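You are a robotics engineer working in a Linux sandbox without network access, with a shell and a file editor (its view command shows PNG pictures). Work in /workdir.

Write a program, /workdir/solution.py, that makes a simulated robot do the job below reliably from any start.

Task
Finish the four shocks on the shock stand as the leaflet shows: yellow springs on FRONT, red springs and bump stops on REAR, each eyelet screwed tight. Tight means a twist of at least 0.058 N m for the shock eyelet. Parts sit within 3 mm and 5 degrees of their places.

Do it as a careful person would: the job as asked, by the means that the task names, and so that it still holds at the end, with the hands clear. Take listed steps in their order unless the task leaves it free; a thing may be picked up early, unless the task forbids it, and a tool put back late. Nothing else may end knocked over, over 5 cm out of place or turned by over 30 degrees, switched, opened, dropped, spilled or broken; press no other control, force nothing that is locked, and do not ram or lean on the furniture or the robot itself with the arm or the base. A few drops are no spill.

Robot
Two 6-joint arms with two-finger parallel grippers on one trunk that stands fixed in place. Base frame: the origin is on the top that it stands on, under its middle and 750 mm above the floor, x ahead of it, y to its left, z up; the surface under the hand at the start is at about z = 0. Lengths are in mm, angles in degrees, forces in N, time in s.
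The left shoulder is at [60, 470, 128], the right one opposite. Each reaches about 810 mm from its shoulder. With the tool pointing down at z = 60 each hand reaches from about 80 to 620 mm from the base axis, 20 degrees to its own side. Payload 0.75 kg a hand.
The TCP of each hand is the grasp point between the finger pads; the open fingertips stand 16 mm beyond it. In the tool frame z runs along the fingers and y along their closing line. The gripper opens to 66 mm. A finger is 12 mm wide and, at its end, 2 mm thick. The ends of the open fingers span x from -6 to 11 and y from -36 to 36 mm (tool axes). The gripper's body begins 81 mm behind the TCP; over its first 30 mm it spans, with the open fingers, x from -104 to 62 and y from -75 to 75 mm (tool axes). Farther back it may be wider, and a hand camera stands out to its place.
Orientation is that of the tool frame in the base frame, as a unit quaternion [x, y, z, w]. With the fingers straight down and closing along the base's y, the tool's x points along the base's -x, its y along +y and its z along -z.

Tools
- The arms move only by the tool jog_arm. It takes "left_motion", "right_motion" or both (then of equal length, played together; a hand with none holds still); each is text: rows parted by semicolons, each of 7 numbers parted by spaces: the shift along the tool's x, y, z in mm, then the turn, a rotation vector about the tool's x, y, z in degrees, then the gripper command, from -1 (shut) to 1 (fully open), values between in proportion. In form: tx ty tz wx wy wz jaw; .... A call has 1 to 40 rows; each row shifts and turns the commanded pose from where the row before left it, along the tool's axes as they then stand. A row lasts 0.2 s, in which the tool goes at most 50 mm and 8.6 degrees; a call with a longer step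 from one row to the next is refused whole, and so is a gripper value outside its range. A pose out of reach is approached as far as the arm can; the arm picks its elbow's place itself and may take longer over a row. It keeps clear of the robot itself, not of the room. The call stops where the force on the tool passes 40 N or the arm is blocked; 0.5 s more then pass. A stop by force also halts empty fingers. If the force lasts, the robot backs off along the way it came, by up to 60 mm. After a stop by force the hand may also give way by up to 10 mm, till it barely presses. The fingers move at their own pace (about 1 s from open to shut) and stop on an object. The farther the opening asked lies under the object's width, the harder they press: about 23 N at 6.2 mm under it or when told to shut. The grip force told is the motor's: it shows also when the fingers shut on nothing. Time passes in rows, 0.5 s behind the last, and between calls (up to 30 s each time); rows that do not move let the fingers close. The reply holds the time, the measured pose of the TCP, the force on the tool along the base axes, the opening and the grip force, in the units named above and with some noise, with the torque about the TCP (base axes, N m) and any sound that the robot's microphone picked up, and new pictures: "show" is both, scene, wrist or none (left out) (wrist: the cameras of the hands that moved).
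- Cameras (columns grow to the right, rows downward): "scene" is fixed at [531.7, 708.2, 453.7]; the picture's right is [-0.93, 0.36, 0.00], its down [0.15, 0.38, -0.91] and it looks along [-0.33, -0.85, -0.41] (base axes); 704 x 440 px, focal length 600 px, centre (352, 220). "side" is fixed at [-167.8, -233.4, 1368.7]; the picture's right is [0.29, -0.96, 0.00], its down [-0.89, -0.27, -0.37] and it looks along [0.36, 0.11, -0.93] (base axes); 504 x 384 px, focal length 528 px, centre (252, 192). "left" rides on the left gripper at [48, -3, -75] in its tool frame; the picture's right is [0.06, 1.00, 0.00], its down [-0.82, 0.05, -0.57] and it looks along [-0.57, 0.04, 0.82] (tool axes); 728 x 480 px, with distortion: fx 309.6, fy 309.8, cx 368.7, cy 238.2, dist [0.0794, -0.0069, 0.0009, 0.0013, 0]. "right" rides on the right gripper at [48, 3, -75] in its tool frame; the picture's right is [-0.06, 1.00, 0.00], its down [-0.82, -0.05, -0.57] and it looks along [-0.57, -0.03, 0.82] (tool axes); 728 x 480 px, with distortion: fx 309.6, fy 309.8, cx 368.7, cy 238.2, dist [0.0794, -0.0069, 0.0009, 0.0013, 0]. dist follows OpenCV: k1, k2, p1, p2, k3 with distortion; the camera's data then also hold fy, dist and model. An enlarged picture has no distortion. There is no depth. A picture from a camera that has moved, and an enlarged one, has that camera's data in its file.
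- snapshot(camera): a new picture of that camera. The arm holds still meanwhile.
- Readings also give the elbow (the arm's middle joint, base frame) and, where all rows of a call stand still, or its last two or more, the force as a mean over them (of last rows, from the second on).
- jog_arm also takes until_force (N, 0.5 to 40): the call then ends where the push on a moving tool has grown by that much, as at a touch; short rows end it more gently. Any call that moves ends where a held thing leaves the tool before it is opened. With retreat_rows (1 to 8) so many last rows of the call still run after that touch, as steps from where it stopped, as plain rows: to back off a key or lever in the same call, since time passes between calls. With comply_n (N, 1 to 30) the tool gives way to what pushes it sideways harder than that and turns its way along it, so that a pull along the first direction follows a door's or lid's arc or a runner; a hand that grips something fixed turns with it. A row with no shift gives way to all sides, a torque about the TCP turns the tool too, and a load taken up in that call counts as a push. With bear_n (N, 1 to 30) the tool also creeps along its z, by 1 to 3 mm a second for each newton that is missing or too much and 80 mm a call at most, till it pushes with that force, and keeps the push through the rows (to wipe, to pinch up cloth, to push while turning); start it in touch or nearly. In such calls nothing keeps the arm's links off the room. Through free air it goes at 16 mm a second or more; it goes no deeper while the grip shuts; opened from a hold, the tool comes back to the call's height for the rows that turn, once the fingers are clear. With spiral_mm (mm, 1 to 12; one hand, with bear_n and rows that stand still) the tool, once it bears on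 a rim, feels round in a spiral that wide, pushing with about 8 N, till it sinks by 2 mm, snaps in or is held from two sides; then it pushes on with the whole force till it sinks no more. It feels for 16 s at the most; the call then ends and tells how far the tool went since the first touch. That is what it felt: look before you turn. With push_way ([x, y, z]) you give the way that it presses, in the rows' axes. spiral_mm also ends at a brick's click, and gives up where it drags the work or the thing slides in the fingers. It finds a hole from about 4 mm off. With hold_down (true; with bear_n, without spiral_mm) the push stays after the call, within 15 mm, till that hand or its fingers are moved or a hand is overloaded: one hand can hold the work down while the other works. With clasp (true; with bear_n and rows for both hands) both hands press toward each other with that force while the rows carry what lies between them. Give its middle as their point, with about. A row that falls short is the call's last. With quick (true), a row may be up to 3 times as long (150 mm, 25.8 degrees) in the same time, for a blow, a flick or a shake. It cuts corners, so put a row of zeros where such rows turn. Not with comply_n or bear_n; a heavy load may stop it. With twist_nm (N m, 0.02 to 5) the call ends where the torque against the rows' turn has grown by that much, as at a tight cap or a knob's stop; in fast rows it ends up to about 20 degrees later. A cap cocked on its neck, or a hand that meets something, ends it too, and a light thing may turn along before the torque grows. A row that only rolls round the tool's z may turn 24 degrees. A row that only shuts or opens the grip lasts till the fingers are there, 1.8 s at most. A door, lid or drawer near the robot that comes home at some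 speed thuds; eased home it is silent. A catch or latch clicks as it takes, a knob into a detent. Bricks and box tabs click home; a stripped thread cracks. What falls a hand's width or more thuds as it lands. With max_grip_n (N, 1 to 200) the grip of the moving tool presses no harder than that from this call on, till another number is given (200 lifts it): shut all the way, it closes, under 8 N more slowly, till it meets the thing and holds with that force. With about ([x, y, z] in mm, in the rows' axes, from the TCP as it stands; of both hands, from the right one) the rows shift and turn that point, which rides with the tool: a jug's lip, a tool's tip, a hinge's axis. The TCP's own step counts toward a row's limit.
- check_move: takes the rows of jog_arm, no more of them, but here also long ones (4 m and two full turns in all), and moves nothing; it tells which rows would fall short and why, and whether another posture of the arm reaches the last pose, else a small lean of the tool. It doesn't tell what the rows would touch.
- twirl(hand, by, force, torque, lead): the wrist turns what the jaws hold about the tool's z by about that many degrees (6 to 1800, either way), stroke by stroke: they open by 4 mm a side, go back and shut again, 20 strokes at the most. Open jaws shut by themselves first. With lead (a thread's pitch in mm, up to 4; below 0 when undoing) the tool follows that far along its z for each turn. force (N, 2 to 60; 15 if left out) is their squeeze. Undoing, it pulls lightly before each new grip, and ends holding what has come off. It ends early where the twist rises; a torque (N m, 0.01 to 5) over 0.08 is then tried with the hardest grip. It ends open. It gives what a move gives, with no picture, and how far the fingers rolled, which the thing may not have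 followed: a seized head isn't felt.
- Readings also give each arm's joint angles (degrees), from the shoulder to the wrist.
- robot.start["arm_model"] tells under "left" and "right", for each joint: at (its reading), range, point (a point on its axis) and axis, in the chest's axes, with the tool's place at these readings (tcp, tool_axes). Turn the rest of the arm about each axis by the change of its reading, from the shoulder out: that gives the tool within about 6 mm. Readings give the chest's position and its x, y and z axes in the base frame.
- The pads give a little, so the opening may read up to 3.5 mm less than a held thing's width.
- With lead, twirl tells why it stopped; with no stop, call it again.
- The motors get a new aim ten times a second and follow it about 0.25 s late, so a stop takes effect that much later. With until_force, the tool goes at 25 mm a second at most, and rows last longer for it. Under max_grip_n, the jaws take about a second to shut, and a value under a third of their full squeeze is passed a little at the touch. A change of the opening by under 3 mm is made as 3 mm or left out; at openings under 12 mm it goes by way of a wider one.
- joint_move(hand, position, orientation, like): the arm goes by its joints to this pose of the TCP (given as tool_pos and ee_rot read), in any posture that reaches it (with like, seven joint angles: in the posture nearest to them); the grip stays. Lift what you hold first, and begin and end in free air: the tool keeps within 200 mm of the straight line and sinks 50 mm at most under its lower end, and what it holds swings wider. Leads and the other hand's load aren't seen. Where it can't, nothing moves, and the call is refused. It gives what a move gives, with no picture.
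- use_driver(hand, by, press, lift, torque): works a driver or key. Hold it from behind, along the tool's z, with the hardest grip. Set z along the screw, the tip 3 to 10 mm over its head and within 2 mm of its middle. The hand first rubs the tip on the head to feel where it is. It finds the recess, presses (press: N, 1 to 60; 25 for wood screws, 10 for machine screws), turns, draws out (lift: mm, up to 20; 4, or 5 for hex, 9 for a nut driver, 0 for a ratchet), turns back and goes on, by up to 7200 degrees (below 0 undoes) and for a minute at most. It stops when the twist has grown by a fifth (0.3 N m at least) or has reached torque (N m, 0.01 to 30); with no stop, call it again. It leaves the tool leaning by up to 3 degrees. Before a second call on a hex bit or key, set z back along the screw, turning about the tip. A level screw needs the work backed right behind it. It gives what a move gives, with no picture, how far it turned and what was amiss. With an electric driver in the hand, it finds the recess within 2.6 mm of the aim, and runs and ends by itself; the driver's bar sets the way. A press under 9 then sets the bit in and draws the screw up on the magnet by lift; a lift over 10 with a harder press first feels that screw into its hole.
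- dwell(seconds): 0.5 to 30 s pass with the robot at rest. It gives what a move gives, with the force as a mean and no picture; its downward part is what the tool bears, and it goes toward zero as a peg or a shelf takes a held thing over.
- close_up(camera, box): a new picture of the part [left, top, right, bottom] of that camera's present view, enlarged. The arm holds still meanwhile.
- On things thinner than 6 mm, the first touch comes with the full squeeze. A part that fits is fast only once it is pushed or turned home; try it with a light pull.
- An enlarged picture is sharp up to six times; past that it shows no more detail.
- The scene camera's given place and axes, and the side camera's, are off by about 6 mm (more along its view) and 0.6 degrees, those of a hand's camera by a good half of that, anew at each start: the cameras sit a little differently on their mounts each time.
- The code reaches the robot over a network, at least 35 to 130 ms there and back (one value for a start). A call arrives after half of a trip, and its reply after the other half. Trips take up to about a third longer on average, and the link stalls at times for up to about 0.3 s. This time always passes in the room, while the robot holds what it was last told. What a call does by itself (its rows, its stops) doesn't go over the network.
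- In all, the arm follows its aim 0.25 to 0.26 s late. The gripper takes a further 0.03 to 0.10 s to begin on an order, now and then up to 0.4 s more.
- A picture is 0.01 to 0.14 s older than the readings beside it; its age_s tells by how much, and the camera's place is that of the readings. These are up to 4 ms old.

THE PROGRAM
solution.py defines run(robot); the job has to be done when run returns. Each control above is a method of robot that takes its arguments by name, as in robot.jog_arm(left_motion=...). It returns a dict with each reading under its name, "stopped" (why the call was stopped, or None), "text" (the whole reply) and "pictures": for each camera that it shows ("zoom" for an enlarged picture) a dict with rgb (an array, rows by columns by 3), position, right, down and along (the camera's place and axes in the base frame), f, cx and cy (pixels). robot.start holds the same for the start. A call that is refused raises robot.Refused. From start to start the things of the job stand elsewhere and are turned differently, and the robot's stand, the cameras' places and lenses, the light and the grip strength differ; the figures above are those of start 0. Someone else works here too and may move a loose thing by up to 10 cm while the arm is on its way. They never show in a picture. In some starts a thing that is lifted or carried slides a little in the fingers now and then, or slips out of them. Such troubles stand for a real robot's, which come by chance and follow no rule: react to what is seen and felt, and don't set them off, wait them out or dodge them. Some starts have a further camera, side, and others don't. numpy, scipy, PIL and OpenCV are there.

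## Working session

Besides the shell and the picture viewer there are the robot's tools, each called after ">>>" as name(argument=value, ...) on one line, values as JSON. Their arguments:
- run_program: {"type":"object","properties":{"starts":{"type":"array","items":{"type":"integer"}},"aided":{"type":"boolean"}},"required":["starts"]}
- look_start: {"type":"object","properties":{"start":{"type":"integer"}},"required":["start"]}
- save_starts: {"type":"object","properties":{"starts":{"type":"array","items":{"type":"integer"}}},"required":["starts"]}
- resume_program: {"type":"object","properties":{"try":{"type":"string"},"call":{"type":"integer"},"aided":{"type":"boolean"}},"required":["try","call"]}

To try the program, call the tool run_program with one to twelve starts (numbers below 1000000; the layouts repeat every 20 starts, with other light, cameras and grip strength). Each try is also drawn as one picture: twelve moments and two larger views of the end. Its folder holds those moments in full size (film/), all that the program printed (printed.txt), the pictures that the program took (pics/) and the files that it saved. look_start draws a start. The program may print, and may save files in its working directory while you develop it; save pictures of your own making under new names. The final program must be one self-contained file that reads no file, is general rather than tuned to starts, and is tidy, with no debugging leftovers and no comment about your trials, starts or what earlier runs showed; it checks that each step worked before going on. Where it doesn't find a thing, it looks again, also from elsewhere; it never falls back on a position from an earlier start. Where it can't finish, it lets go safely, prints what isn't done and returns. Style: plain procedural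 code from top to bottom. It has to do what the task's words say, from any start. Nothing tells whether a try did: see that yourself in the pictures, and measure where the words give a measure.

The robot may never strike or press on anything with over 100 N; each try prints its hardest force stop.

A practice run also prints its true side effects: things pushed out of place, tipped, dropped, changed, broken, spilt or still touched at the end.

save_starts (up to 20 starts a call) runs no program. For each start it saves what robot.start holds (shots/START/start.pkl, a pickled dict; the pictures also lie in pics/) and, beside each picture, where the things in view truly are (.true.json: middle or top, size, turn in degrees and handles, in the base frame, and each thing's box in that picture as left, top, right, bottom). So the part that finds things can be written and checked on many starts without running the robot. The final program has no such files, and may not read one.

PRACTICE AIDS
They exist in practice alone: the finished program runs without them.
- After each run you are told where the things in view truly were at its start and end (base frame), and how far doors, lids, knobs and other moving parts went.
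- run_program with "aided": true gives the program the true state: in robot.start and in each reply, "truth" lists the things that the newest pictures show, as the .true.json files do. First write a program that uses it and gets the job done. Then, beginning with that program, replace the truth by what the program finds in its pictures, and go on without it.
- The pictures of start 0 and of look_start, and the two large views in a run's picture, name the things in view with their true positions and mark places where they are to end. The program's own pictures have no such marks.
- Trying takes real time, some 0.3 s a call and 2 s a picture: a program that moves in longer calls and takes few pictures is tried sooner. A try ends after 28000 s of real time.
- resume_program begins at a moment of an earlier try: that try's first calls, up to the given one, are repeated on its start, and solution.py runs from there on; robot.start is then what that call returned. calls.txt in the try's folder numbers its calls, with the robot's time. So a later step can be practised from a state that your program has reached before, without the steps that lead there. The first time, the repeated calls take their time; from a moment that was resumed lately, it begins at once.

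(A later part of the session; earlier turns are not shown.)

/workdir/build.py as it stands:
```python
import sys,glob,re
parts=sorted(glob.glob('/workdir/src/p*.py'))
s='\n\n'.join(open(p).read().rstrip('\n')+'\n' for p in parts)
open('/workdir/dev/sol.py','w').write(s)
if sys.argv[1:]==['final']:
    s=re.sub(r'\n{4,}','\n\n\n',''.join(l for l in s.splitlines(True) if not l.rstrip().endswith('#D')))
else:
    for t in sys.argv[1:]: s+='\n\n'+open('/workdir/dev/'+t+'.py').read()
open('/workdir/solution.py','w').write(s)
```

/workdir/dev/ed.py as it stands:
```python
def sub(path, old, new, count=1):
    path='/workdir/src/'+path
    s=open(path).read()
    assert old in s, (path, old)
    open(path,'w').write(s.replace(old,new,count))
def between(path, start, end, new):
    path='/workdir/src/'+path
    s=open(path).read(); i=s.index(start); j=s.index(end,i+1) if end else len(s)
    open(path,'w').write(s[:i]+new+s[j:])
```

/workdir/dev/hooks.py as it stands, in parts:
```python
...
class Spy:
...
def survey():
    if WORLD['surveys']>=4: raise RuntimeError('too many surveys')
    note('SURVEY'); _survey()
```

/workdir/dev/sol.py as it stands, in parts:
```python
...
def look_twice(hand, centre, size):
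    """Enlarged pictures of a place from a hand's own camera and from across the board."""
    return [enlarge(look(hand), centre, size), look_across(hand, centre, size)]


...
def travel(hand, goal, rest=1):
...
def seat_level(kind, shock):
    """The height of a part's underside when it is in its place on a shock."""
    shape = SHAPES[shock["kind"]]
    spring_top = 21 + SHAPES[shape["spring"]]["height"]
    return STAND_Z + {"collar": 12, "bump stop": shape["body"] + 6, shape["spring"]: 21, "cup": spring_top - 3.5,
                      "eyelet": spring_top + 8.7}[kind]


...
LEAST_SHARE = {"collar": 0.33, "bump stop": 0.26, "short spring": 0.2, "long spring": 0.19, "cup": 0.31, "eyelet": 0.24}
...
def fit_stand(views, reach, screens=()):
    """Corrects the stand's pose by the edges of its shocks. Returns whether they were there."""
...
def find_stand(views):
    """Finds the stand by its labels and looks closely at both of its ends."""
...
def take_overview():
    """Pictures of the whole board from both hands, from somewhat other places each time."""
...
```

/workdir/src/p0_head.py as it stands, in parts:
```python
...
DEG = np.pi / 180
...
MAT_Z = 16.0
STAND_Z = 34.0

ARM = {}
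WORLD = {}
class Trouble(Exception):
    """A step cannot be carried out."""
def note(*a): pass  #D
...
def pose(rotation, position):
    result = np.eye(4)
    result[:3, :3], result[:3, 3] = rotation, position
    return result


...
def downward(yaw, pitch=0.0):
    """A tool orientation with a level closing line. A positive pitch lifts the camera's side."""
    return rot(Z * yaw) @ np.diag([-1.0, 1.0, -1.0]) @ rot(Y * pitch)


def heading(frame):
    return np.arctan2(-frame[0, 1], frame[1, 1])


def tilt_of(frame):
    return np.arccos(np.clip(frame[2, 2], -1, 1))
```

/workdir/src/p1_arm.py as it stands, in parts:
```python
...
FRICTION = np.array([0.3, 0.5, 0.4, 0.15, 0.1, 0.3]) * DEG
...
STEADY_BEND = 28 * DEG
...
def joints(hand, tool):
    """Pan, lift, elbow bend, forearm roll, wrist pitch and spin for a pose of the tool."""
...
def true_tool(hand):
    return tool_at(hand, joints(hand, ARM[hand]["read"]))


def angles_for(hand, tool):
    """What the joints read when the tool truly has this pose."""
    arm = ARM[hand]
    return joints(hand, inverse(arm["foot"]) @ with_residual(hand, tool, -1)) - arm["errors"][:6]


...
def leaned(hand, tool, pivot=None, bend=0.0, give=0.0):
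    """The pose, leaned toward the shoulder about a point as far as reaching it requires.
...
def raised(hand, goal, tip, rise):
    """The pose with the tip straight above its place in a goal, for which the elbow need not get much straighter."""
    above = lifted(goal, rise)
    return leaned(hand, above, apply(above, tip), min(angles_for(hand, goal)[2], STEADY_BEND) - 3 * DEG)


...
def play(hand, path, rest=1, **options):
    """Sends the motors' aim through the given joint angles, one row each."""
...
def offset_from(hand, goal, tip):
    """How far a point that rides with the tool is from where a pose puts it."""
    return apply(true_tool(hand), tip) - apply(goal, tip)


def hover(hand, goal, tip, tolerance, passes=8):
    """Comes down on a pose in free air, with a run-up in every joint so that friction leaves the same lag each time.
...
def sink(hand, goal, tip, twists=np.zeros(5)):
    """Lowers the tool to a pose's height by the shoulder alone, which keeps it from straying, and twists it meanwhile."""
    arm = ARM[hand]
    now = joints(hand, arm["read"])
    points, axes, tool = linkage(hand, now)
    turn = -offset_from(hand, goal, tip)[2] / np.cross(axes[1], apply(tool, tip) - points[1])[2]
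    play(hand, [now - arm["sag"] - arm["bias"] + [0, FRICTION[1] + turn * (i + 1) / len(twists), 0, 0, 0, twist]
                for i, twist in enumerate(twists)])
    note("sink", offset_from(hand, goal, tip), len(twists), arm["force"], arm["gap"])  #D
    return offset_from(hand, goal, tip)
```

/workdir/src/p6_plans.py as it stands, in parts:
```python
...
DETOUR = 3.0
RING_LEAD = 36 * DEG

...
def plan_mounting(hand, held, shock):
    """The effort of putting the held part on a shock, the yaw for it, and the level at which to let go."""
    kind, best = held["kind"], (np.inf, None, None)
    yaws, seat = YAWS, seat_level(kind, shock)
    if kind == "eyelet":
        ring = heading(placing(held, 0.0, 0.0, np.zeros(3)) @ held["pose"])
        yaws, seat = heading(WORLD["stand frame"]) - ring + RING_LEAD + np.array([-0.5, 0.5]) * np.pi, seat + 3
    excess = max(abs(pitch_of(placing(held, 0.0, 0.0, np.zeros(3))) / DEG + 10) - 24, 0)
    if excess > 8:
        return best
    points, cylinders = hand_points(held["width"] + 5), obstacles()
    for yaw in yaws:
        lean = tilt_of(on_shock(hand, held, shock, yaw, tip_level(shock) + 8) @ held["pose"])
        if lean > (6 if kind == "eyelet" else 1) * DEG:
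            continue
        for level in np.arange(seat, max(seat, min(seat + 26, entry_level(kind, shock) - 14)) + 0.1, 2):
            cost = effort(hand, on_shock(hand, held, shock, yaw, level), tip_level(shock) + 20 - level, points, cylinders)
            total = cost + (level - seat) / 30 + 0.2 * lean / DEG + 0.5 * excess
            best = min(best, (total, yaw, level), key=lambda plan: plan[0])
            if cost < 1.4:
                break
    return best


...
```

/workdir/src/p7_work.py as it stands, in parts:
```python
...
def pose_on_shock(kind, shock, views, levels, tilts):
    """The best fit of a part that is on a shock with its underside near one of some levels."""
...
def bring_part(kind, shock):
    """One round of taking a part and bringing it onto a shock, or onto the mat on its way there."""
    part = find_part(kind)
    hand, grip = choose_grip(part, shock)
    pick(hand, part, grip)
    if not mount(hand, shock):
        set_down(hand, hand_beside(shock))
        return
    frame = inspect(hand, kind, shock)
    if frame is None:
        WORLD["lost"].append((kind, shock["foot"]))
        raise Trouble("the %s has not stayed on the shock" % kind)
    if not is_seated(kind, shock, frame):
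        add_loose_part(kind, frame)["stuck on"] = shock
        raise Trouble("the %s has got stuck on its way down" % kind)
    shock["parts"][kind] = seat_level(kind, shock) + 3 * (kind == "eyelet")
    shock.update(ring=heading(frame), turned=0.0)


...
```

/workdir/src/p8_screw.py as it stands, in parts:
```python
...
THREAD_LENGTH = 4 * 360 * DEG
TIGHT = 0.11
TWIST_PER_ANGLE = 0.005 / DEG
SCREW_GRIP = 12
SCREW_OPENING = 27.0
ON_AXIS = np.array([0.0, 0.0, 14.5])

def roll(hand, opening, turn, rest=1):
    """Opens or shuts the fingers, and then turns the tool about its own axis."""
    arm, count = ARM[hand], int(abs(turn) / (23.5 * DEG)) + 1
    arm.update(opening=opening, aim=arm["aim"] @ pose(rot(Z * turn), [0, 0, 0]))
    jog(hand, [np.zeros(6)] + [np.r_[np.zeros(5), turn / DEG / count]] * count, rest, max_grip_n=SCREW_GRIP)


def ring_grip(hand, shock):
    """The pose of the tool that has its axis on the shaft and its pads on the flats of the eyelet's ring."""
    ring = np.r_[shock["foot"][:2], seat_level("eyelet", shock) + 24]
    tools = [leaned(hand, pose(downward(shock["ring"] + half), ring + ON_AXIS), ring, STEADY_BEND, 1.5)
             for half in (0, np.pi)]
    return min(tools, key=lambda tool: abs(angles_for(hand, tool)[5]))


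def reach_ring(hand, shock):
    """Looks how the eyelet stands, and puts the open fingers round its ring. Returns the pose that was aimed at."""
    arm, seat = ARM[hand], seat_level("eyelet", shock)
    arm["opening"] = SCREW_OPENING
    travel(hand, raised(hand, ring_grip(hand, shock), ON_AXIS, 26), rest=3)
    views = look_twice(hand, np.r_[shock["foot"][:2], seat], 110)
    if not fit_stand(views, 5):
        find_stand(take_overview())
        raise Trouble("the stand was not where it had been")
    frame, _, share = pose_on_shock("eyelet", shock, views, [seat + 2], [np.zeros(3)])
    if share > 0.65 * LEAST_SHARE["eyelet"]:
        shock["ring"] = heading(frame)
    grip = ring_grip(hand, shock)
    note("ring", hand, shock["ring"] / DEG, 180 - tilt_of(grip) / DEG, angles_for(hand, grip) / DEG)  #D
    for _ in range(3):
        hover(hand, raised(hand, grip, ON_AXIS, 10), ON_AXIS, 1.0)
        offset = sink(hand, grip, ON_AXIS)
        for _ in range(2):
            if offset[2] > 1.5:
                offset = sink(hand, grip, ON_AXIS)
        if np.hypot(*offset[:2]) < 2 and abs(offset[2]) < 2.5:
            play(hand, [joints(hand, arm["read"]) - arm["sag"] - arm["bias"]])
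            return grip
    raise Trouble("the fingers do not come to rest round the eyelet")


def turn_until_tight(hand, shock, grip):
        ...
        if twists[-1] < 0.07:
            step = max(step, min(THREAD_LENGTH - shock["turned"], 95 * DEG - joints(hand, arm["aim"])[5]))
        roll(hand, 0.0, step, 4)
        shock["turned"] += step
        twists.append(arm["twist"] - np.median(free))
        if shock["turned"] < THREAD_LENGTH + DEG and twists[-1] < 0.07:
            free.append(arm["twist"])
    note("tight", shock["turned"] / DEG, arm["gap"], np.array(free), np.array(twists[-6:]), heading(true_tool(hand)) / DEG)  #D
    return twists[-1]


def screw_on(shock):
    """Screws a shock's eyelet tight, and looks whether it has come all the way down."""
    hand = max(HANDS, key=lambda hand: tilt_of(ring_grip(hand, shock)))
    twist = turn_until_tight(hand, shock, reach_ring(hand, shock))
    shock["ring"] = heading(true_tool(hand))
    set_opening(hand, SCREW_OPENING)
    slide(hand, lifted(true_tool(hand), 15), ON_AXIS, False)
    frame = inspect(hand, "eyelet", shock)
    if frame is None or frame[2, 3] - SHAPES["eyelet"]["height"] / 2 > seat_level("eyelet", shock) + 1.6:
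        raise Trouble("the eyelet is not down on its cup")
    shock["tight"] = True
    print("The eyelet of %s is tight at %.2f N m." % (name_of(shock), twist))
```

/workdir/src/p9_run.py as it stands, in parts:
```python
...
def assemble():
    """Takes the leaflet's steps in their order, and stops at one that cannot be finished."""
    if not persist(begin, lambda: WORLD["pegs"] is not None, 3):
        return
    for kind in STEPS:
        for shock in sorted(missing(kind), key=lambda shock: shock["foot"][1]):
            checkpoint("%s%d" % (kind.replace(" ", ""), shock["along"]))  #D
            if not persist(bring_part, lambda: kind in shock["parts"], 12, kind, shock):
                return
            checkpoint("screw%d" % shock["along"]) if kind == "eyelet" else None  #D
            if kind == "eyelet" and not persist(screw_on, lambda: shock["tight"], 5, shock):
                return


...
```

```bash
cd /workdir && python3 - <<'EOF'
import sys; sys.path.insert(0,'dev')
from ed import *
p='p8_screw.py'
sub(p,'TIGHT = 0.11','TIGHT = 0.10'); sub(p,'SCREW_GRIP = 12','SCREW_GRIP = 15'); sub(p,'SCREW_OPENING = 27.0','SCREW_OPENING = 26.0')
sub('p6_plans.py','RING_LEAD = 36','RING_LEAD = 42')
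sub(p,'def roll(hand, opening, turn, rest=1):','def roll(hand, opening, turn):')
sub(p,'* count, rest, max_grip_n','* count, max_grip_n')
sub(p,'''    ring = np.r_[shock["foot"][:2], seat_level("eyelet", shock) + 24]
    tools = [leaned(hand, pose(downward(shock["ring"] + half), ring + ON_AXIS), ring, STEADY_BEND, 1.5)
             for half in (0, np.pi)]
''','''    still_up = ENGAGED * max(1 - shock["turned"] / THREAD_LENGTH, 0)
    ring = np.r_[shock["foot"][:2], seat_level("eyelet", shock) + still_up + 22]
    tools = [leaned(hand, pose(downward(shock["ring"] + half), ring + ON_AXIS), ring, 35 * DEG, 1.0) for half in (0, np.pi)]
''')
between(p,'def reach_ring','def screw_on','''def settle(hand, grip):
    """Brings the open fingers to the height of a grip and takes the strain off the joints. Returns how far off they are."""
    arm = ARM[hand]
    for _ in range(3):
        if abs(sink(hand, grip, ON_AXIS)[2]) < 1.5:
            break
    play(hand, [joints(hand, arm["read"]) - arm["sag"] - arm["bias"]])
    return offset_from(hand, grip, ON_AXIS)


def reach_ring(hand, shock):
    """Looks how the eyelet stands, and puts the open fingers round its ring."""
    seat = seat_level("eyelet", shock)
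    ARM[hand]["opening"] = SCREW_OPENING
    travel(hand, raised(hand, ring_grip(hand, shock), ON_AXIS, 26), rest=3)
    views = look_twice(hand, np.r_[shock["foot"][:2], seat], 110)
    if not fit_stand(views, 5):
        find_stand(take_overview())
        raise Trouble("the stand was not where it had been")
    frame, _, share = pose_on_shock("eyelet", shock, views, [seat + 2], [np.zeros(3)])
    if share > 0.65 * LEAST_SHARE["eyelet"]:
        shock["ring"] = heading(frame)
    grip = ring_grip(hand, shock)
    note("ring", hand, shock["ring"] / DEG, 180 - tilt_of(grip) / DEG, angles_for(hand, grip) / DEG)  #D
    for _ in range(4):
        hover(hand, raised(hand, grip, ON_AXIS, 10), ON_AXIS, 1.0)
        if np.hypot(*settle(hand, grip)[:2]) < 2.2:
            return
    raise Trouble("the fingers do not come to rest round the eyelet")


def is_tight(twists, gaps):
    """Whether the twist has been there twice running, or is prying the jaws apart, which takes still more."""
    pried = gaps[-1] > np.median(gaps) + 0.8 and np.mean(twists[-2:]) > 0.7 * TIGHT
    return min(twists[-2:]) > TIGHT or pried


def turn_until_tight(hand, shock):
    """Turns the ring by half turns, and from the thread's end on by small steps, until it is tight.

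    Returns the twist, which is what the wrist reads beyond its own friction.
    """
    arm = ARM[hand]
    roll(hand, SCREW_OPENING, -15 * DEG)
    roll(hand, SCREW_OPENING, 15 * DEG)
    frictions, twists = [arm["twist"]], [0.0]
    roll(hand, 0.0, 0.0)
    gaps = [arm["gap"]]
    while not is_tight(twists, gaps):
        grip, loose = ring_grip(hand, shock), twists[-1] < 0.06
        offset = offset_from(hand, grip, ON_AXIS)
        note("screw", shock["turned"] / DEG, joints(hand, arm["read"])[5] / DEG, arm["gap"], arm["twist"], twists[-1], offset, arm["force"])  #D
        if not 4.5 < arm["gap"] < 8.5 or np.hypot(*offset[:2]) > 4.5:
            raise Trouble("the fingers are not on the flats of the eyelet")
        if shock["turned"] > 2.5 * THREAD_LENGTH:
            raise Trouble("the eyelet turns without getting tight")
        back = np.pi * (joints(hand, arm["aim"])[5] > (60 if loose else 135) * DEG)
        if back or abs(offset[2]) > 3:
            roll(hand, SCREW_OPENING, -back)
            if abs(offset_from(hand, grip, ON_AXIS)[2]) > 2.5:
                settle(hand, grip)
        step = np.clip((TIGHT + 0.025 - twists[-1]) / TWIST_PER_ANGLE, 4 * DEG, 18 * DEG)
        if twists[-1] < TIGHT:
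            step = max(step, min(THREAD_LENGTH - shock["turned"], 95 * DEG - joints(hand, arm["aim"])[5]))
        shock["turned"] += step
        roll(hand, 0.0, step)
        twists.append(arm["twist"] - np.median(frictions))
        gaps.append(arm["gap"])
        if shock["turned"] < THREAD_LENGTH + DEG and twists[-1] < 0.07:
            frictions.append(arm["twist"])
    note("tight", shock["turned"] / DEG, arm["gap"], np.array(frictions), np.array(twists[-6:]), heading(true_tool(hand)) / DEG)  #D
    return np.mean(twists[-2:])


''')
sub(p,'''    twist = turn_until_tight(hand, shock, reach_ring(hand, shock))
''','''    reach_ring(hand, shock)
    twist = turn_until_tight(hand, shock)
''')
sub('p1_arm.py','''    play(hand, [now - arm["sag"] - arm["bias"] + [0, FRICTION[1] + turn * (i + 1) / len(twists), 0, 0, 0, twist]
                for i, twist in enumerate(twists)])''','''    start = now - arm["sag"] - arm["bias"] + [0, FRICTION[1] * np.sign(turn), 0, 0, 0, 0]
    play(hand, [start + [0, turn * (i + 1) / len(twists), 0, 0, 0, twist] for i, twist in enumerate(twists)])''')
sub('p0_head.py','STAND_Z = 34.0\n','STAND_Z = 34.0\nENGAGED = 3.0  # how far above its seat an eyelet sits before it is screwed down\n')
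sub('p7_work.py','+ 3 * (kind == "eyelet")','+ ENGAGED * (kind == "eyelet")')
sub('p6_plans.py','np.pi, seat + 3\n','np.pi, seat + ENGAGED\n')
sub('p9_run.py','lambda: shock["tight"], 5, shock','lambda: shock["tight"], 8, shock')
EOF
cat > dev/r3.py <<'EOF'
_run=run
def run(robot):
    try: _run(Spy(robot))
    except Exception: note(traceback.format_exc()); print(traceback.format_exc(-3))
    note('END')
EOF
sed -i "s/if WORLD\['surveys'\]>=4/if WORLD['surveys']>=7/" dev/hooks.py
python3 build.py hooks r3 && python3 -c "import solution"; W=135 dev/lg.sh 030_start1 760 1000 | grep -v " screw " | head -50
```

```text
 761 1159 held [0.23 -0.16 -0.05] [-0.13 -0.40 0.41] (12.62 0.32) (15.80 0.35)
 761 1160 stand [-0.31 -0.09 -0.03] [-0.01 -0.04 -0.13] 102.97 0.28
 764 1166 sink [0.09 0.49 2.95] 4 [-5.00 5.60 0.40] 5.90
 767 1170 held [0.05 -0.02 0.02] [-0.13 -0.30 0.35] (16.73 0.35) (17.46 0.36)
 767 1170 depth 4.95
 772 1176 on shock eyelet [0.07 0.09 2.67] [0.18 -0.03 127.48] 11.02 0.29
 772 1176 == checkpoint screw28
 776 1180 stand [0 0.09 -0.04] [-0 -0.03 -0.18] 74.83 0.26
 776 1181 on shock eyelet [0.03 -0 2.51] [-0.14 -0.18 124.80] 32.35 0.34
 776 1181 ring left 124.80 0 [-54.50 -47.63 45.41 -2.09 92.14 -0.64]
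 780 1185 sink [0.01 1.19 0.45] 5 [-3.90 3.40 -1.30] 26.80
 805 1284 tight 1492.49 8.20 [0.04 0.03 0.03 0.07 0.05 0.07 0.06 0.06 0.05 0.05] [-0 -0 0.05 0.06 0.14 0.13] -106.88
 810 1290 on shock eyelet [-0.38 0.20 -0.33] [0.40 0.01 90.01] 7.75 0.26
 810 1290 == checkpoint eyelet84
 816 1299 examine eyelet [291.47 311.37 30.20] [290.72 311.40 21.09] 98.24 111.24 0.56
 825 1315 set down [240 135.00 16.00] 240 4.00 -56.29 3.08
 829 1325 held [0.74 0.13 0.14] [0.02 -1.23 -0.52] (33.31 0.39) (39.59 0.42)
 832 1330 sink [-2.28 1.66 0.70] 5 [-0.90 -0.10 1.10] 9.80
 840 1345 examine eyelet [238.04 136.45 33.08] [237.36 137.57 30.16] 0.27 33.22 0.34
 848 1358 mount eyelet 84.00 -53.63 3.00 0.75 59.90
 852 1367 held [0.59 -0.25 0.04] [0.04 0.42 0.10] (6.38 0.26) (8.39 0.27)
 852 1367 stand [-0.20 0.56 -0.01] [0.01 -0.02 -0.12] 20.16 0.22
 855 1374 sink [0.21 0.40 3.20] 4 [-2.50 3.80 3.90] 5.90
 858 1378 held [-0.02 0.01 0.11] [-0.06 -0.34 0.14] (17.65 0.35) (18.69 0.35)
 858 1378 depth 5.00
 863 1385 on shock eyelet [-0.04 -0.01 2.93] [0.14 -0.05 127.31] 14.08 0.31
 863 1385 == checkpoint screw84
 867 1389 stand [-0.06 -0.21 -0.02] [0.02 -0.01 -0.17] 15.97 0.22
 867 1389 on shock eyelet [-0.12 0 2.44] [-0.02 -0.30 124.80] 38.41 0.37
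 867 1389 ring left 124.80 0 [-50.52 -58.07 62.27 -2.08 85.74 3.39]
 870 1393 sink [1.40 -0.36 1.99] 5 [0.30 0.90 1.30] 26.80
 871 1394 sink [1.77 -0.19 -0.41] 5 [0.40 1.20 0.50] 26.80
 896 1500 tight 1491.20 7.20 [0.06 0.05 0.04 0.03 0.05 0.02 0.05 0.06 0.05 0.11] [-0 0.06 0.01 0.05 0.13 0.12] -105.93
 901 1507 on shock eyelet [0.28 -0.11 -0.15] [0.20 0.16 83.91] 19.31 0.35
```

```bash
cd /workdir && python3 - <<'EOF'
import sys; sys.path.insert(0,'dev')
from ed import *
sub('p8_screw.py','''    pried = gaps[-1] > np.median(gaps) + 0.8 and np.mean(twists[-2:]) > 0.7 * TIGHT
    return min(twists[-2:]) > TIGHT or pried''','''    return min(twists[-2:]) > TIGHT or (gaps[-1] > min(gaps) + 1.0 and twists[-1] > 0.8 * TIGHT)''')
sub('p8_screw.py','return np.mean(twists[-2:])','return twists[-1]')
EOF
python3 build.py hooks r3 && python3 -c "import solution"
```

```text
(no output)
```

>>> run_program(starts=[45,55])

```text
start 45: the program ran to its end; ended at 1932 s after 1008 calls; force stops 0; side effects: none; picture: runs/031_start45/film.png
truly, at the start (base frame, mm): preload collar middle [196.0, 151.0, 5.0], turned -46.0 degrees; short spring middle [442.0, 163.0, 47.0], turned -43.0 degrees; spring cup middle [245.0, 39.0, 22.0], turned 126.0 degrees; preload collar middle [500.0, -340.0, 13.0], turned -146.0 degrees; short spring middle [430.0, -235.0, 47.0], turned -90.0 degrees; spring cup middle [443.0, -409.0, 6.0], turned -105.0 degrees; preload collar middle [235.0, -98.0, 21.0], turned -147.0 degrees; long spring middle [430.0, 85.0, 54.0], turned -90.0 degrees; spring cup middle [322.0, 244.0, 13.0], turned 5.0 degrees; bump stop middle [430.0, 201.0, 22.0], turned -90.0 degrees; preload collar middle [374.0, -435.0, 5.0], turned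 -167.0 degrees; long spring middle [430.0, -293.0, 54.0], turned -90.0 degrees; spring cup middle [282.0, -427.0, 6.0], turned -159.0 degrees; shock eyelet middle [280.0, 215.0, 21.0], turned -37.0 degrees; shock eyelet middle [270.0, -351.0, 30.0], turned -90.0 degrees; shock eyelet middle [350.0, 201.0, 30.0], turned -90.0 degrees
truly, at the end (base frame, mm): preload collar middle [349.0, 9.0, 50.0], turned 75.0 degrees; short spring middle [349.0, 9.0, 86.0], turned 14.0 degrees; spring cup middle [350.0, -47.0, 120.0], turned 54.0 degrees; preload collar middle [350.0, -103.0, 50.0], turned -156.0 degrees; short spring middle [350.0, -47.0, 86.0], turned -91.0 degrees; spring cup middle [350.0, -103.0, 134.0], turned 152.0 degrees; preload collar middle [350.0, -47.0, 50.0], turned -164.0 degrees; long spring middle [350.0, -104.0, 93.0], turned -61.0 degrees; spring cup middle [350.0, 9.0, 120.0], turned -170.0 degrees; bump stop middle [350.0, -103.0, 108.0], turned -50.0 degrees; preload collar middle [350.0, -159.0, 50.0], turned 15.0 degrees; long spring middle [350.0, -159.0, 93.0], turned -76.0 degrees; spring cup middle [350.0, -159.0, 134.0], turned 2.0 degrees; bump stop middle [350.0, -159.0, 108.0], turned 113.0 degrees; shock eyelet middle [350.0, 9.0, 140.0], turned -94.0 degrees; shock eyelet middle [350.0, -103.0, 154.0], turned 76.0 degrees
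The eyelet of the outer REAR shock is tight at 0.12 N m.
The eyelet of the inner REAR shock is tight at 0.18 N m.
The eyelet of the inner FRONT shock is tight at 0.14 N m.
Mishap: the fingers are not on the flats of the eyelet.
Mishap: the fingers are not on the flats of the eyelet.
The eyelet of the outer FRONT shock is tight at 0.09 N m.
All four shocks are finished.

start 55: the program ran to its end; ended at 1895 s after 977 calls; force stops 0; side effects: none; picture: runs/031_start55/film.png
truly, at the start (base frame, mm): preload collar middle [238.0, 204.0, 21.0], turned 12.0 degrees; short spring middle [430.0, 243.0, 47.0], turned -90.0 degrees; spring cup middle [199.0, 113.0, 12.0], turned 112.0 degrees; preload collar middle [385.0, -324.0, 5.0], turned -121.0 degrees; short spring middle [430.0, -135.0, 47.0], turned -90.0 degrees; spring cup middle [226.0, -213.0, 22.0], turned -48.0 degrees; preload collar middle [174.0, 200.0, 5.0], turned 159.0 degrees; long spring middle [430.0, 185.0, 54.0], turned -90.0 degrees; spring cup middle [261.0, 276.0, 22.0], turned -140.0 degrees; bump stop middle [430.0, 301.0, 22.0], turned -90.0 degrees; preload collar middle [332.0, -321.0, 5.0], turned 84.0 degrees; long spring middle [430.0, -193.0, 54.0], turned -90.0 degrees; spring cup middle [474.0, -319.0, 6.0], turned 141.0 degrees; shock eyelet middle [267.0, 319.0, 21.0], turned 72.0 degrees; shock eyelet middle [270.0, -251.0, 30.0], turned -90.0 degrees; shock eyelet middle [350.0, 301.0, 30.0], turned -90.0 degrees
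truly, at the end (base frame, mm): preload collar middle [350.0, 109.0, 50.0], turned 12.0 degrees; short spring middle [350.0, 109.0, 86.0], turned -106.0 degrees; spring cup middle [350.0, 109.0, 120.0], turned -60.0 degrees; preload collar middle [350.0, -59.0, 50.0], turned 28.0 degrees; short spring middle [350.0, 53.0, 86.0], turned -90.0 degrees; spring cup middle [350.0, -3.0, 134.0], turned -144.0 degrees; preload collar middle [350.0, 53.0, 50.0], turned 84.0 degrees; long spring middle [350.0, -3.0, 93.0], turned -136.0 degrees; spring cup middle [350.0, 53.0, 120.0], turned -109.0 degrees; preload collar middle [350.0, -3.0, 50.0], turned 171.0 degrees; long spring middle [351.0, -59.0, 93.0], turned -77.0 degrees; spring cup middle [350.0, -59.0, 134.0], turned -89.0 degrees; bump stop middle [350.0, -59.0, 108.0], turned -50.0 degrees; shock eyelet middle [350.0, 109.0, 140.0], turned -90.0 degrees; shock eyelet middle [350.0, -59.0, 154.0], turned -92.0 degrees; shock eyelet middle [350.0, 53.0, 140.0], turned -80.0 degrees
Mishap: the left arm was stopped: stopped in row 40 (left hand): the held thing left the tool; the commanded pose is now the measured one.
Mishap: the right arm was stopped: stopped in row 10 (right hand): the held thing left the tool; the commanded pose is now the measured one.
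The eyelet of the outer REAR shock is tight at 0.14 N m.
The eyelet of the inner REAR shock is tight at 0.11 N m.
The eyelet of the inner FRONT shock is tight at 0.11 N m.
The eyelet of the outer FRONT shock is tight at 0.14 N m.
All four shocks are finished.
```

```bash
cd /workdir; python3 build.py final && cp solution.py v/good_031.py; for r in 45 55; do echo == $r; grep -E "TROUBLE|blocked|SURVEY|!!|set down|tight|END" runs/031_start$r/log.txt | sed -E 's/ +/ /g; s/\[ /[/g; s/\.00 / /g' | cut -c1-190; done
```

```text
== 45
 6 6 SURVEY
 245 439 blocked
 474 809 set down [345 -255 16.00] 330 90 -55.83 7.06
 497 853 set down [345 -255 16.00] 120 0 -51.46 1.75
 580 997 set down [240 60 16.00] 240 4 -55.48 2.03
 632 1091 set down [345 -255 16.00] 120 8 -51.99 2.53
 706 1255 tight 1487.88 7.20 [0.06 0.08 0.08 0.07 0.04 0.07 0.05 0.08 0.09] [0.02 0.05 0.13 0.07 0.13 0.12] 86.48
 783 1435 tight 1499.55 6.50 [0.02 0.04 0.04 0.09 0.08 0.09 0.03 0.06 0.09] [0.06 0.03 0.10 0.07 0.21 0.18] 72.33
 862 1607 tight 1498.27 6.80 [0.03 0.06 0.09 0.06 0.07 0.08 0.07 0.08 0.08] [-0.03 0.04 0.09 0.10 0.13 0.14] 75.87
 884 1647 set down [240 105 16.00] 240 4 -56.01 2.49
 962 1808 TROUBLE the fingers are not on the flats of the eyelet
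 981 1830 TROUBLE the fingers are not on the flats of the eyelet
1001 1870 tight 1497.55 7.60 [0.04 0.08 0.10] [0.03 0.04 0.10 0.06 0.14 0.09] -104.36
1008 1878 END
== 55
 6 6 SURVEY
 500 814 set down [315 225 16.00] 240 -85.50 4.44 5.08
 524 855 set down [240 135 16.00] 240 0 -51.70 1.59
 525 861 !! jog_arm stopped in row 40 (left hand): the held thing left the tool; the commanded pose is now the measured one
 525 861 TROUBLE the left arm was stopped: stopped in row 40 (left hand): the held thing left the tool; the commanded pose is now the measured one
 559 912 SURVEY
 702 1156 !! jog_arm stopped in row 10 (right hand): the held thing left the tool; the commanded pose is now the measured one
 702 1156 TROUBLE the right arm was stopped: stopped in row 10 (right hand): the held thing left the tool; the commanded pose is now the measured one
 723 1202 tight 1492.76 7.80 [0.07 0.10] [0.03 0.03 0.09 0.14 0.03 0.14] 76.30
 796 1363 tight 1491.21 6.20 [0.10 0.07 0.07 0.06 0.08 0.06 0.08 0.08 0.12] [0.04 -0 0.01 0.09 0.12 0.11] 81.55
 874 1529 tight 1478.08 6.20 [0.02 0.03 0.05 0.08 0.07 0.05 0.05 0.05 0.05 0.07] [-0 0.02 0.09 0.08 0.10 0.11] -84.08
 893 1557 set down [240 135 16.00] 240 8 -52.50 3.06
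 970 1737 tight 1495.77 7.40 [0.03 0.04 0.05 0.06 0.08 -0.01 0.07 0.05 0.05] [0.10 0.12 0.09 0.08 0.11 0.14] -101.41
 977 1745 END
```

View /workdir/runs/031_start55/film.png

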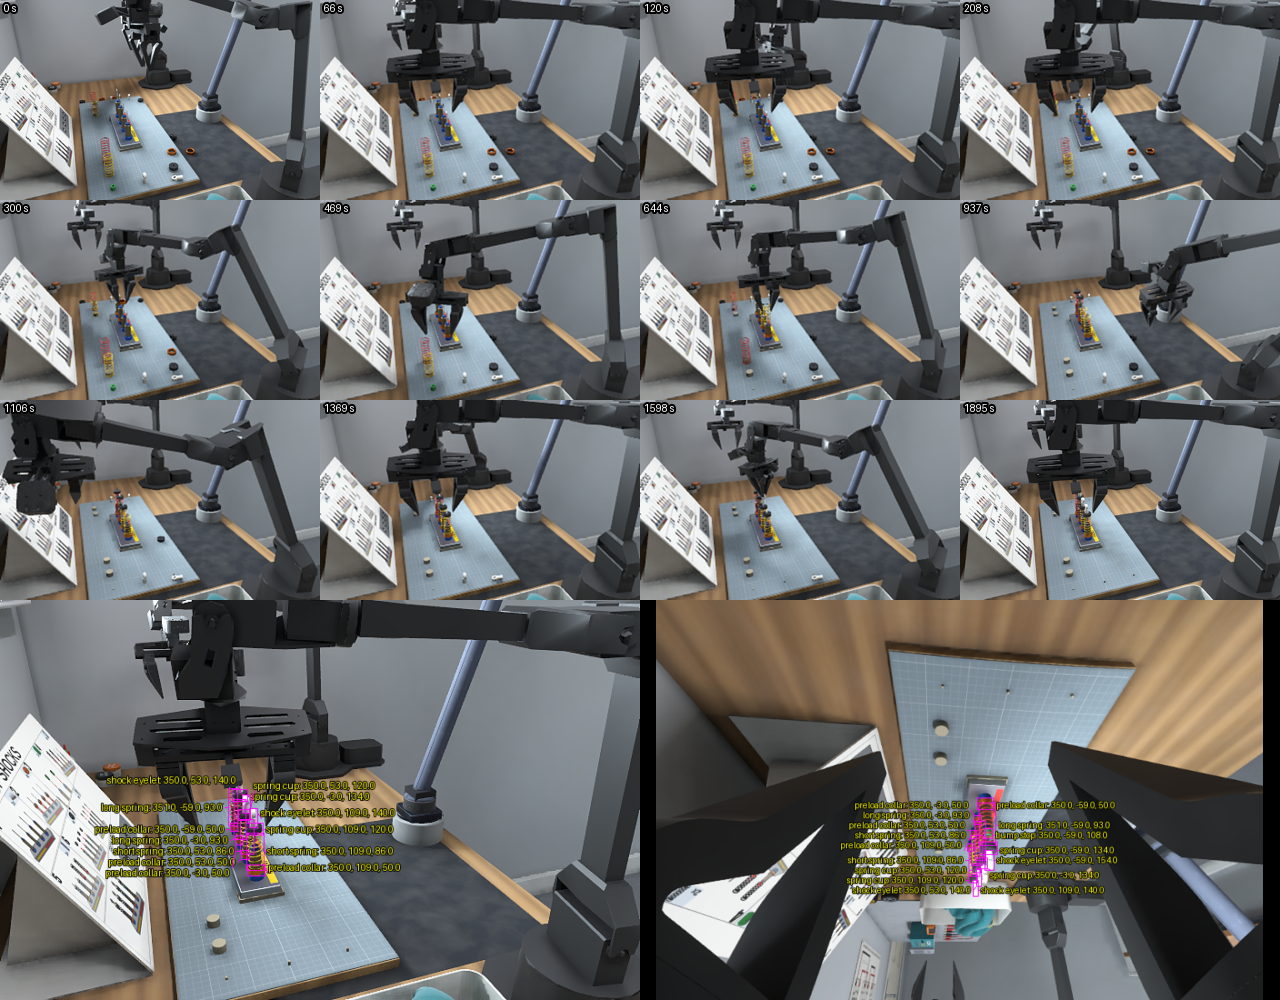

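```bash
cd /workdir && awk '($1+0>=505 && $1+0<=575) || ($1+0>=690 && $1+0<=723)' runs/031_start55/log.txt | grep -v " hover " | sed -E 's/ +/ /g; s/\[ /[/g; s/\.00 / /g; s/0\.00/0/g' | cut -c1-140 | awk '{ $2=""; print }'
```

```text
505  held [-0.36 -0.57 0.12] [-0 -0.36 0.38] (27.44 0.27) (27.46 0.27)
507  sink [0.62 1.25 0.27] 5 [-1.30 1.10 1.10] 25.00
509  nudge [1.08 -0.49 -0.19] [0 -1.60 -1.14 -0.10 2.73 0] [0.05 0.14 -0.16 0.03 -0.08 -0.28] [0.20 0.20 -2.60] 37.80
515  examine cup [315.63 226.23 29.46] [316.83 227.17 27.97] 89.50 108.61 0.49
515  grip left 6.28 60.42 38.00
518  last look [-0.04 -0.10 0.01] 57.78 0.60
521  nudge [0.44 -0.82 -0.55] [0 1.48 0.67 -0.62 -1.56 1.49] [0.03 0.13 0.07 -0.40 -0.19 0.50] [0.30 -0.50 1.20] 37.80
522  nudge [0.34 -0.76 -0.32] [0 1.50 0.51 -0.52 -1.33 1.31] [-0.02 0.04 0.09 -0.33 -0.23 0.23] [1.40 -0.40 2.90] 37.80
523  shut [0.46 -0.57 -0.64] 25.00
524  nudge [0.43 0.78 -1.06] [0 -1.96 -0.82 1.35 2.17 -2.40] [0.02 -0 0.10 0.19 -0.28 -0.28] [-0.90 0.10 -2.80] 25.00
524  set down [240 135 16.00] 240 0 -51.70 1.59
525  !! jog_arm stopped in row 40 (left hand): the held thing left the tool; the commanded pose is now the measured one
525  TROUBLE the left arm was stopped: stopped in row 40 (left hand): the held thing left the tool; the commanded pose is now the measur
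534  examine cup [260.21 281.40 22.10] [260.92 280.92 22.10] 1.01 89.26 0.53
534  grip left 2.77 -90 0
537  last look [0.06 0.13 -0.04] 49.37 0.56
541  nudge [0.48 -0.56 0.14] [0 1.62 0.96 0.05 -2.52 -0.02] [0.02 0.07 -0.13 -0.07 -0 0.20] [-0.10 0.30 1.40] 37.80
542  shut [-0.07 -0.10 -0.92] 25.00
543  nudge [0.32 -0.19 1.33] [0 -2.16 -1.11 0.10 3.12 0] [0.04 -0.15 -0.15 -0.04 0.23 -0.05] [0.40 0.10 -3.50] 25.00
543  mount cup 28 300 4 1.59 48.01
547  held [-0.10 -0.61 0.12] [-0.09 0.06 0] (35.87 0.38) (37.54 0.38)
547  stand [-0.08 -0.17 -0.03] [0.02 -0.01 0.02] 127.30 0.34
552  sink [-0.31 -0.33 3.37] 4 [-0.30 0.30 1.90] 25.00
553  sink [-0.12 -0.41 3.70] 4 [1.10 -1.20 1.10] 25.00
554  nudge [-0.63 -0.14 -1.72] [0 -0.63 2.36 0.07 -2.43 0] [-0.04 0.04 0.28 -0.06 -0.23 -0.03] [4.80 -9.10 0.90] 25.00
556  nudge [-0.17 1.78 -3.48] [0 0 -2.87 0.02 3.04 0] [0.03 -0.11 0.86 0.17 -0.47 -0.13] [-1.80 2 -1.90] 37.80
559  on shock cup [-0.10 -0.12 0.58] [0.64 0.43 -0] 30.96 0.44
559  == checkpoint cup84
559  SURVEY
691  screw 887.61 94.75 6.20 0.06 -0.01 [0.37 1.16 6.59] [1.70 1.10 5.90]
693  sink [1.96 2.74 2.59] 5 [-3.40 -4.20 -1.00] 26.10
694  sink [3.02 3.33 2.89] 5 [-3.30 -4.50 -1.60] 26.10
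695  sink [3.57 3.75 1.43] 5 [-4.30 -5 -1.50] 26.10
697  screw 1067.14 94.63 6.20 0.07 0 [3.41 0.32 5.19] [-0.70 -3.80 4.30]
699  sink [4.93 5.63 2.21] 5 [-2.30 -4.80 -2.20] 26.10
700  sink [5.95 6.47 1.45] 5 [-5.40 -8.30 -3.10] 26.10
702  !! jog_arm stopped in row 10 (right hand): the held thing left the tool; the commanded pose is now the measured one
702  TROUBLE the right arm was stopped: stopped in row 10 (right hand): the held thing left the tool; the commanded pose is now the mea
709  stand [-0.18 -0.68 -0.03] [0.01 0.01 0.08] 98.21 0.32
709  on shock eyelet [-0 -0.14 0.33] [0.21 0.15 142.10] 71.51 0.46
709  ring right 142.10 0 [53.67 -49.98 46.78 3.48 91.78 -85.97]
712  sink [0.13 1.53 0.15] 5 [-3.20 -3.40 -0.80] 25.70
716  screw 1246.52 -85.93 6.20 0.05 0 [0.45 0.50 0.59] [-3.20 -4.90 0.10]
717  screw 1427.49 94.37 6.20 0.10 0.03 [-0.39 1.21 0.79] [-1.70 -2.40 0.20]
719  screw 1445.49 -67.51 6.20 0.11 0.03 [0.21 0.83 1.64] [-1.30 -1.40 -0.20]
720  screw 1463.49 -49.69 6.20 0.17 0.09 [0.24 0.81 1.71] [0.80 -0.60 0.30]
721  screw 1470.76 -42.28 6.20 0.22 0.14 [0.24 0.81 1.72] [-0.30 0.40 0.50]
722  screw 1474.76 -38.22 6.20 0.12 0.03 [0.24 0.81 1.73] [0.10 -1.20 -0.30]
723  tight 1492.76 7.80 [0.07 0.10] [0.03 0.03 0.09 0.14 0.03 0.14] 76.30
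```

```bash
cd /workdir && awk '($1+0>=232 && $1+0<=256) || ($1+0>=925 && $1+0<=1001)' runs/031_start45/log.txt | grep -vE " nudge " | sed -E 's/ +/ /g; s/\[ /[/g; s/\.00 / /g; s/0\.00/0/g' | cut -c1-125 | awk '{ $2=""; print }'
```

```text
232  hover [0.77 -0.11 0.48]
234  shut [0.16 0.49 -0.18] 9.70
235  mount bump stop -28 300 4 2.18 33.77
240  held [1.04 -0.16 -0.61] [-0.02 -0.42 0.54] (5.51 0.24) (15.69 0.32)
240  stand [0.11 -0.15 -0.04] [-0.01 0.01 0.01] 387.32 0.39
241  hover [0.14 -0.14 -2.06]
242  sink [0.58 -0.42 6.61] 4 [-1.10 3.40 7.30] 9.40
243  sink [0.77 -0.47 8.00] 4 [-1.40 5.40 7.20] 9.40
244  sink [0.89 -0.47 7.98] 8 [-5.80 11.20 3.90] 9.40
245  sink [0.89 -0.48 7.79] 8 [-4.30 9.30 6.00] 9.40
245  blocked
246  mount bump stop -28 300 2 2.31 32.22
250  held [0.01 -0.05 0.01] [-0.01 0.02 0.05] (14.37 0.31) (14.65 0.31)
250  stand [0.14 -0.33 -0.04] [-0.01 0 0.07] 374.36 0.39
251  hover [-3.62 -3.25 -4.44]
252  hover [3.29 2.37 -4.36]
253  hover [0.70 1.14 -2.06]
254  hover [1.19 1.66 -1.57]
255  hover [2.11 1.97 -1.82]
256  hover [0.35 0.27 2.21]
925  held [0 0.19 -0.03] [-0.06 -0.52 0.23] (20.25 0.37) (22.28 0.39)
925  depth 4.43
930  on shock eyelet [0.06 0.09 3.24] [0.23 -0.02 133.37] 12.46 0.29
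930  == checkpoint screw84
934  stand [0.11 0.06 -0] [0.01 0 -0.01] 120.32 0.31
934  on shock eyelet [0.03 0.01 2.96] [-0.06 -0.53 132.61] 65.37 0.45
934  ring left 132.61 3.25 [-57.07 -40.15 32.11 -2.11 95.01 -11.42]
935  hover [-0.60 -0.11 -5.04]
936  hover [-0.11 -0.02 1.40]
937  sink [0.48 0.22 0.27] 5 [-5.40 8.70 -2.30] 25.90
941  screw 0 -11.91 6.10 -0.01 0 [1.52 -0.42 -0.71] [0.10 -0.10 0.60]
942  screw 106.69 94.58 6.10 0.06 -0.01 [-0.55 -0.05 -0.86] [2.40 -2.10 0.30]
944  screw 286.69 94.25 6.10 0.05 -0.02 [0.31 1.10 -0.58] [-2.50 2.10 -0.10]
946  sink [2.67 -1.01 -1.43] 5 [4.20 -6.70 1.30] 25.90
948  screw 466.66 94.60 6.10 0.07 0.02 [0.01 0.19 -1.18] [-0.30 -1.50 2.70]
950  screw 646.66 94.48 6.10 0.06 -0.01 [1.18 0.72 1.53] [0.60 -1.30 5.30]
952  sink [3.65 -3.68 0.94] 5 [3 -3 2.90] 25.90
954  screw 826.48 94.37 6.10 0.11 0.05 [3.74 0.12 4.34] [-5.40 10.60 -0.10]
956  screw 1006.48 94.64 6.10 0.06 -0 [2.56 0.04 1.89] [-2.90 5.70 0.20]
958  sink [4.39 -5.31 2.80] 5 [1 -2.20 1.90] 26.30
959  sink [4.38 -5.39 2.50] 5 [-0.80 1.90 -0.20] 26.30
960  sink [4.49 -5.81 2.30] 5 [0.50 -0.50 1.40] 26.30
962  screw 1186.23 94.51 6.50 0.12 0.05 [5.34 -0.06 3.00] [-2.30 4 1.30]
962  TROUBLE the fingers are not on the flats of the eyelet
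967  stand [0.21 -0.04 -0.02] [-0.01 0.02 -0.05] 86.02 0.29
967  on shock eyelet [-0.01 0.13 0.58] [-0.23 -0.06 26.69] 88.72 0.52
967  ring left 26.69 3 [-57.05 -39.86 32.06 -2.12 95.05 -85.50]
968  hover [-1.02 1.74 -10.31]
969  hover [-0.45 -1.02 -0.40]
970  sink [-0.16 -1.61 5.99] 5 [-3.30 6 -1.60] 26.30
971  sink [0.25 -2.61 6.69] 5 [0.60 -0.60 0.80] 26.30
972  sink [0.01 -3 6.48] 5 [-1.50 3.20 -0.40] 26.30
974  hover [-0.29 -0.84 1.23]
975  sink [0.09 -1.41 6.82] 5 [-1.90 2.90 0] 26.30
976  sink [-0.38 -1.65 4.99] 5 [-3.60 5.80 -1.70] 26.30
977  sink [-0.47 -2.41 6.49] 5 [-0.90 3.70 -1.20] 26.30
981  screw 1186.23 -86.05 0 -0.04 0 [-0.79 -2.55 10.38] [0.50 -0.20 -0.70]
981  TROUBLE the fingers are not on the flats of the eyelet
986  stand [0.02 0.17 -0.02] [0 0.03 -0.04] 104.99 0.30
986  on shock eyelet [-0 -0.06 0.71] [-0.13 0.03 26.30] 73.08 0.49
986  ring left 26.30 3 [-57.02 -39.83 32.03 -2.15 95.05 -85.10]
987  hover [-1.25 -0.17 -2.38]
988  hover [-0.15 0.11 -1.97]
989  sink [-0.36 -0.09 1.48] 5 [0.60 -1.80 1.50] 25.90
993  screw 1186.23 -85.60 6.10 0.05 0 [-0.33 0.31 2.00] [-0.90 0.70 -0.20]
994  screw 1366.40 94.38 6.10 0.08 0.04 [-0.03 0.84 2.25] [0.30 0.80 -0.20]
996  screw 1440 -12.26 6.10 0.10 0.03 [-0.73 0.60 0.70] [-4.60 6.30 -0.30]
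997  screw 1458 6.01 6.10 0.12 0.04 [-0.51 0.61 0.61] [-0.50 0.90 -0.20]
998  screw 1475.60 23.52 6.10 0.19 0.10 [-0.64 0.70 0.69] [-0.60 1.10 -0.50]
999  screw 1480.16 27.74 6.50 0.14 0.06 [-0.52 0.71 0.60] [0.70 -0.40 0.20]
1000  screw 1493.55 40.98 6.80 0.22 0.14 [-0.66 0.70 0.59] [-0.80 1 0.60]
1001  tight 1497.55 7.60 [0.04 0.08 0.10] [0.03 0.04 0.10 0.06 0.14 0.09] -104.36
```

```bash
cd /workdir && f() { awk -v a=$2 -v b=$3 '($1+0>=a && $1+0<=b)' runs/$1/log.txt | grep -E " (hover|sink|screw|ring|nudge) " | sed -E 's/ +/ /g; s/\[ /[/g; s/\.00 / /g; s/0\.00/0/g' | cut -c1-100 | awk '{ $2=""; print }'; }; f 031_start55 672 691; echo; f 031_start45 257 262; echo; for r in 031_start45 031_start55; do grep -E " (screw|ring) " runs/$r/log.txt | sed -E 's/[][]/ /g' | awk '$3=="ring"{printf "\n%s bend %s: ",$4,$9} $3=="screw"{printf "%.0f ",$11}'; done
```

```text
672  screw 0 -74.55 6.20 -0.02 0 [0.79 1.04 3.88] [-0.40 -0.50 0]
674  sink [0.65 1.85 2.76] 5 [-2 -3 0.30] 26.10
675  sink [0.65 1.22 0.83] 5 [-4.20 -5.90 -2.90] 26.10
677  screw 169.38 94.61 6.20 0.09 0 [0.36 0.69 2.76] [-1 -4.40 -0.30]
679  sink [1.19 1.26 1.25] 5 [-2.70 -3.80 -1.30] 26.10
681  screw 348.65 94.71 6.20 0.07 -0.02 [-0.03 1.10 2.09] [-0.30 -0.80 -0.10]
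683  screw 528.65 94.75 6.20 0.07 -0.02 [0.06 0.98 2.47] [-4.50 -5.90 -0.20]
685  sink [1.30 1.46 1.10] 5 [-4.10 -6.30 -2.50] 26.10
687  screw 708.04 94.36 6.20 0.05 -0.03 [0.69 1.09 6.13] [0.30 -1.60 4.60]
689  sink [1.19 1.52 1.43] 5 [-4.50 -5.70 -2.70] 26.10
691  screw 887.61 94.75 6.20 0.06 -0.01 [0.37 1.16 6.59] [1.70 1.10 5.90]

257  sink [0.15 -0.01 6.57] 4 [-4.90 9.90 0.70] 9.40
258  sink [0.67 -0.23 8.01] 4 [0.40 0.50 5.10] 9.40
259  sink [0.34 0.80 1.46] 8 [-2.40 3.70 0.90] 10.40
260  nudge [0.08 0.32 10.47] [0 -1.75 5.94 -0.12 -5.73 0] [-0.01 -0.54 -0.86 0.07 0.89 -0.04] [2
262  nudge [0.70 0.67 3.75] [0 0 -2.79 0 2.55 0] [0.05 0.05 -0.81 0.11 0.79 0.04] [-3 6.50 -2.40


right bend 71.99: -1 -1 -1 -1 -0 0 0 1 1 1 1 1 1 
right bend 58.91: 0 0 1 1 1 1 2 2 3 0 0 -0 -0 -0 
right bend 43.77: -0 -0 0 3 1 2 3 -0 -0 -1 -2 -1 -1 -1 
left bend 32.11: -1 -1 -1 -1 2 4 2 3 
left bend 32.06: 10 
left bend 32.03: 2 2 1 1 1 1 1 
right bend 46.00: 4 3 2 2 6 7 5 
right bend 46.78: 1 1 2 2 2 2 
right bend 30.79: 4 1 4 -1 -2 1 -0 5 -1 3 3 3 3 
left bend 47.09: 0 0 -0 -0 0 1 2 2 1 1 1 1 1 
left bend 63.72: -0 -0 0 1 -0 0 1 1 1 1 1 1 1 1 1 1 
```

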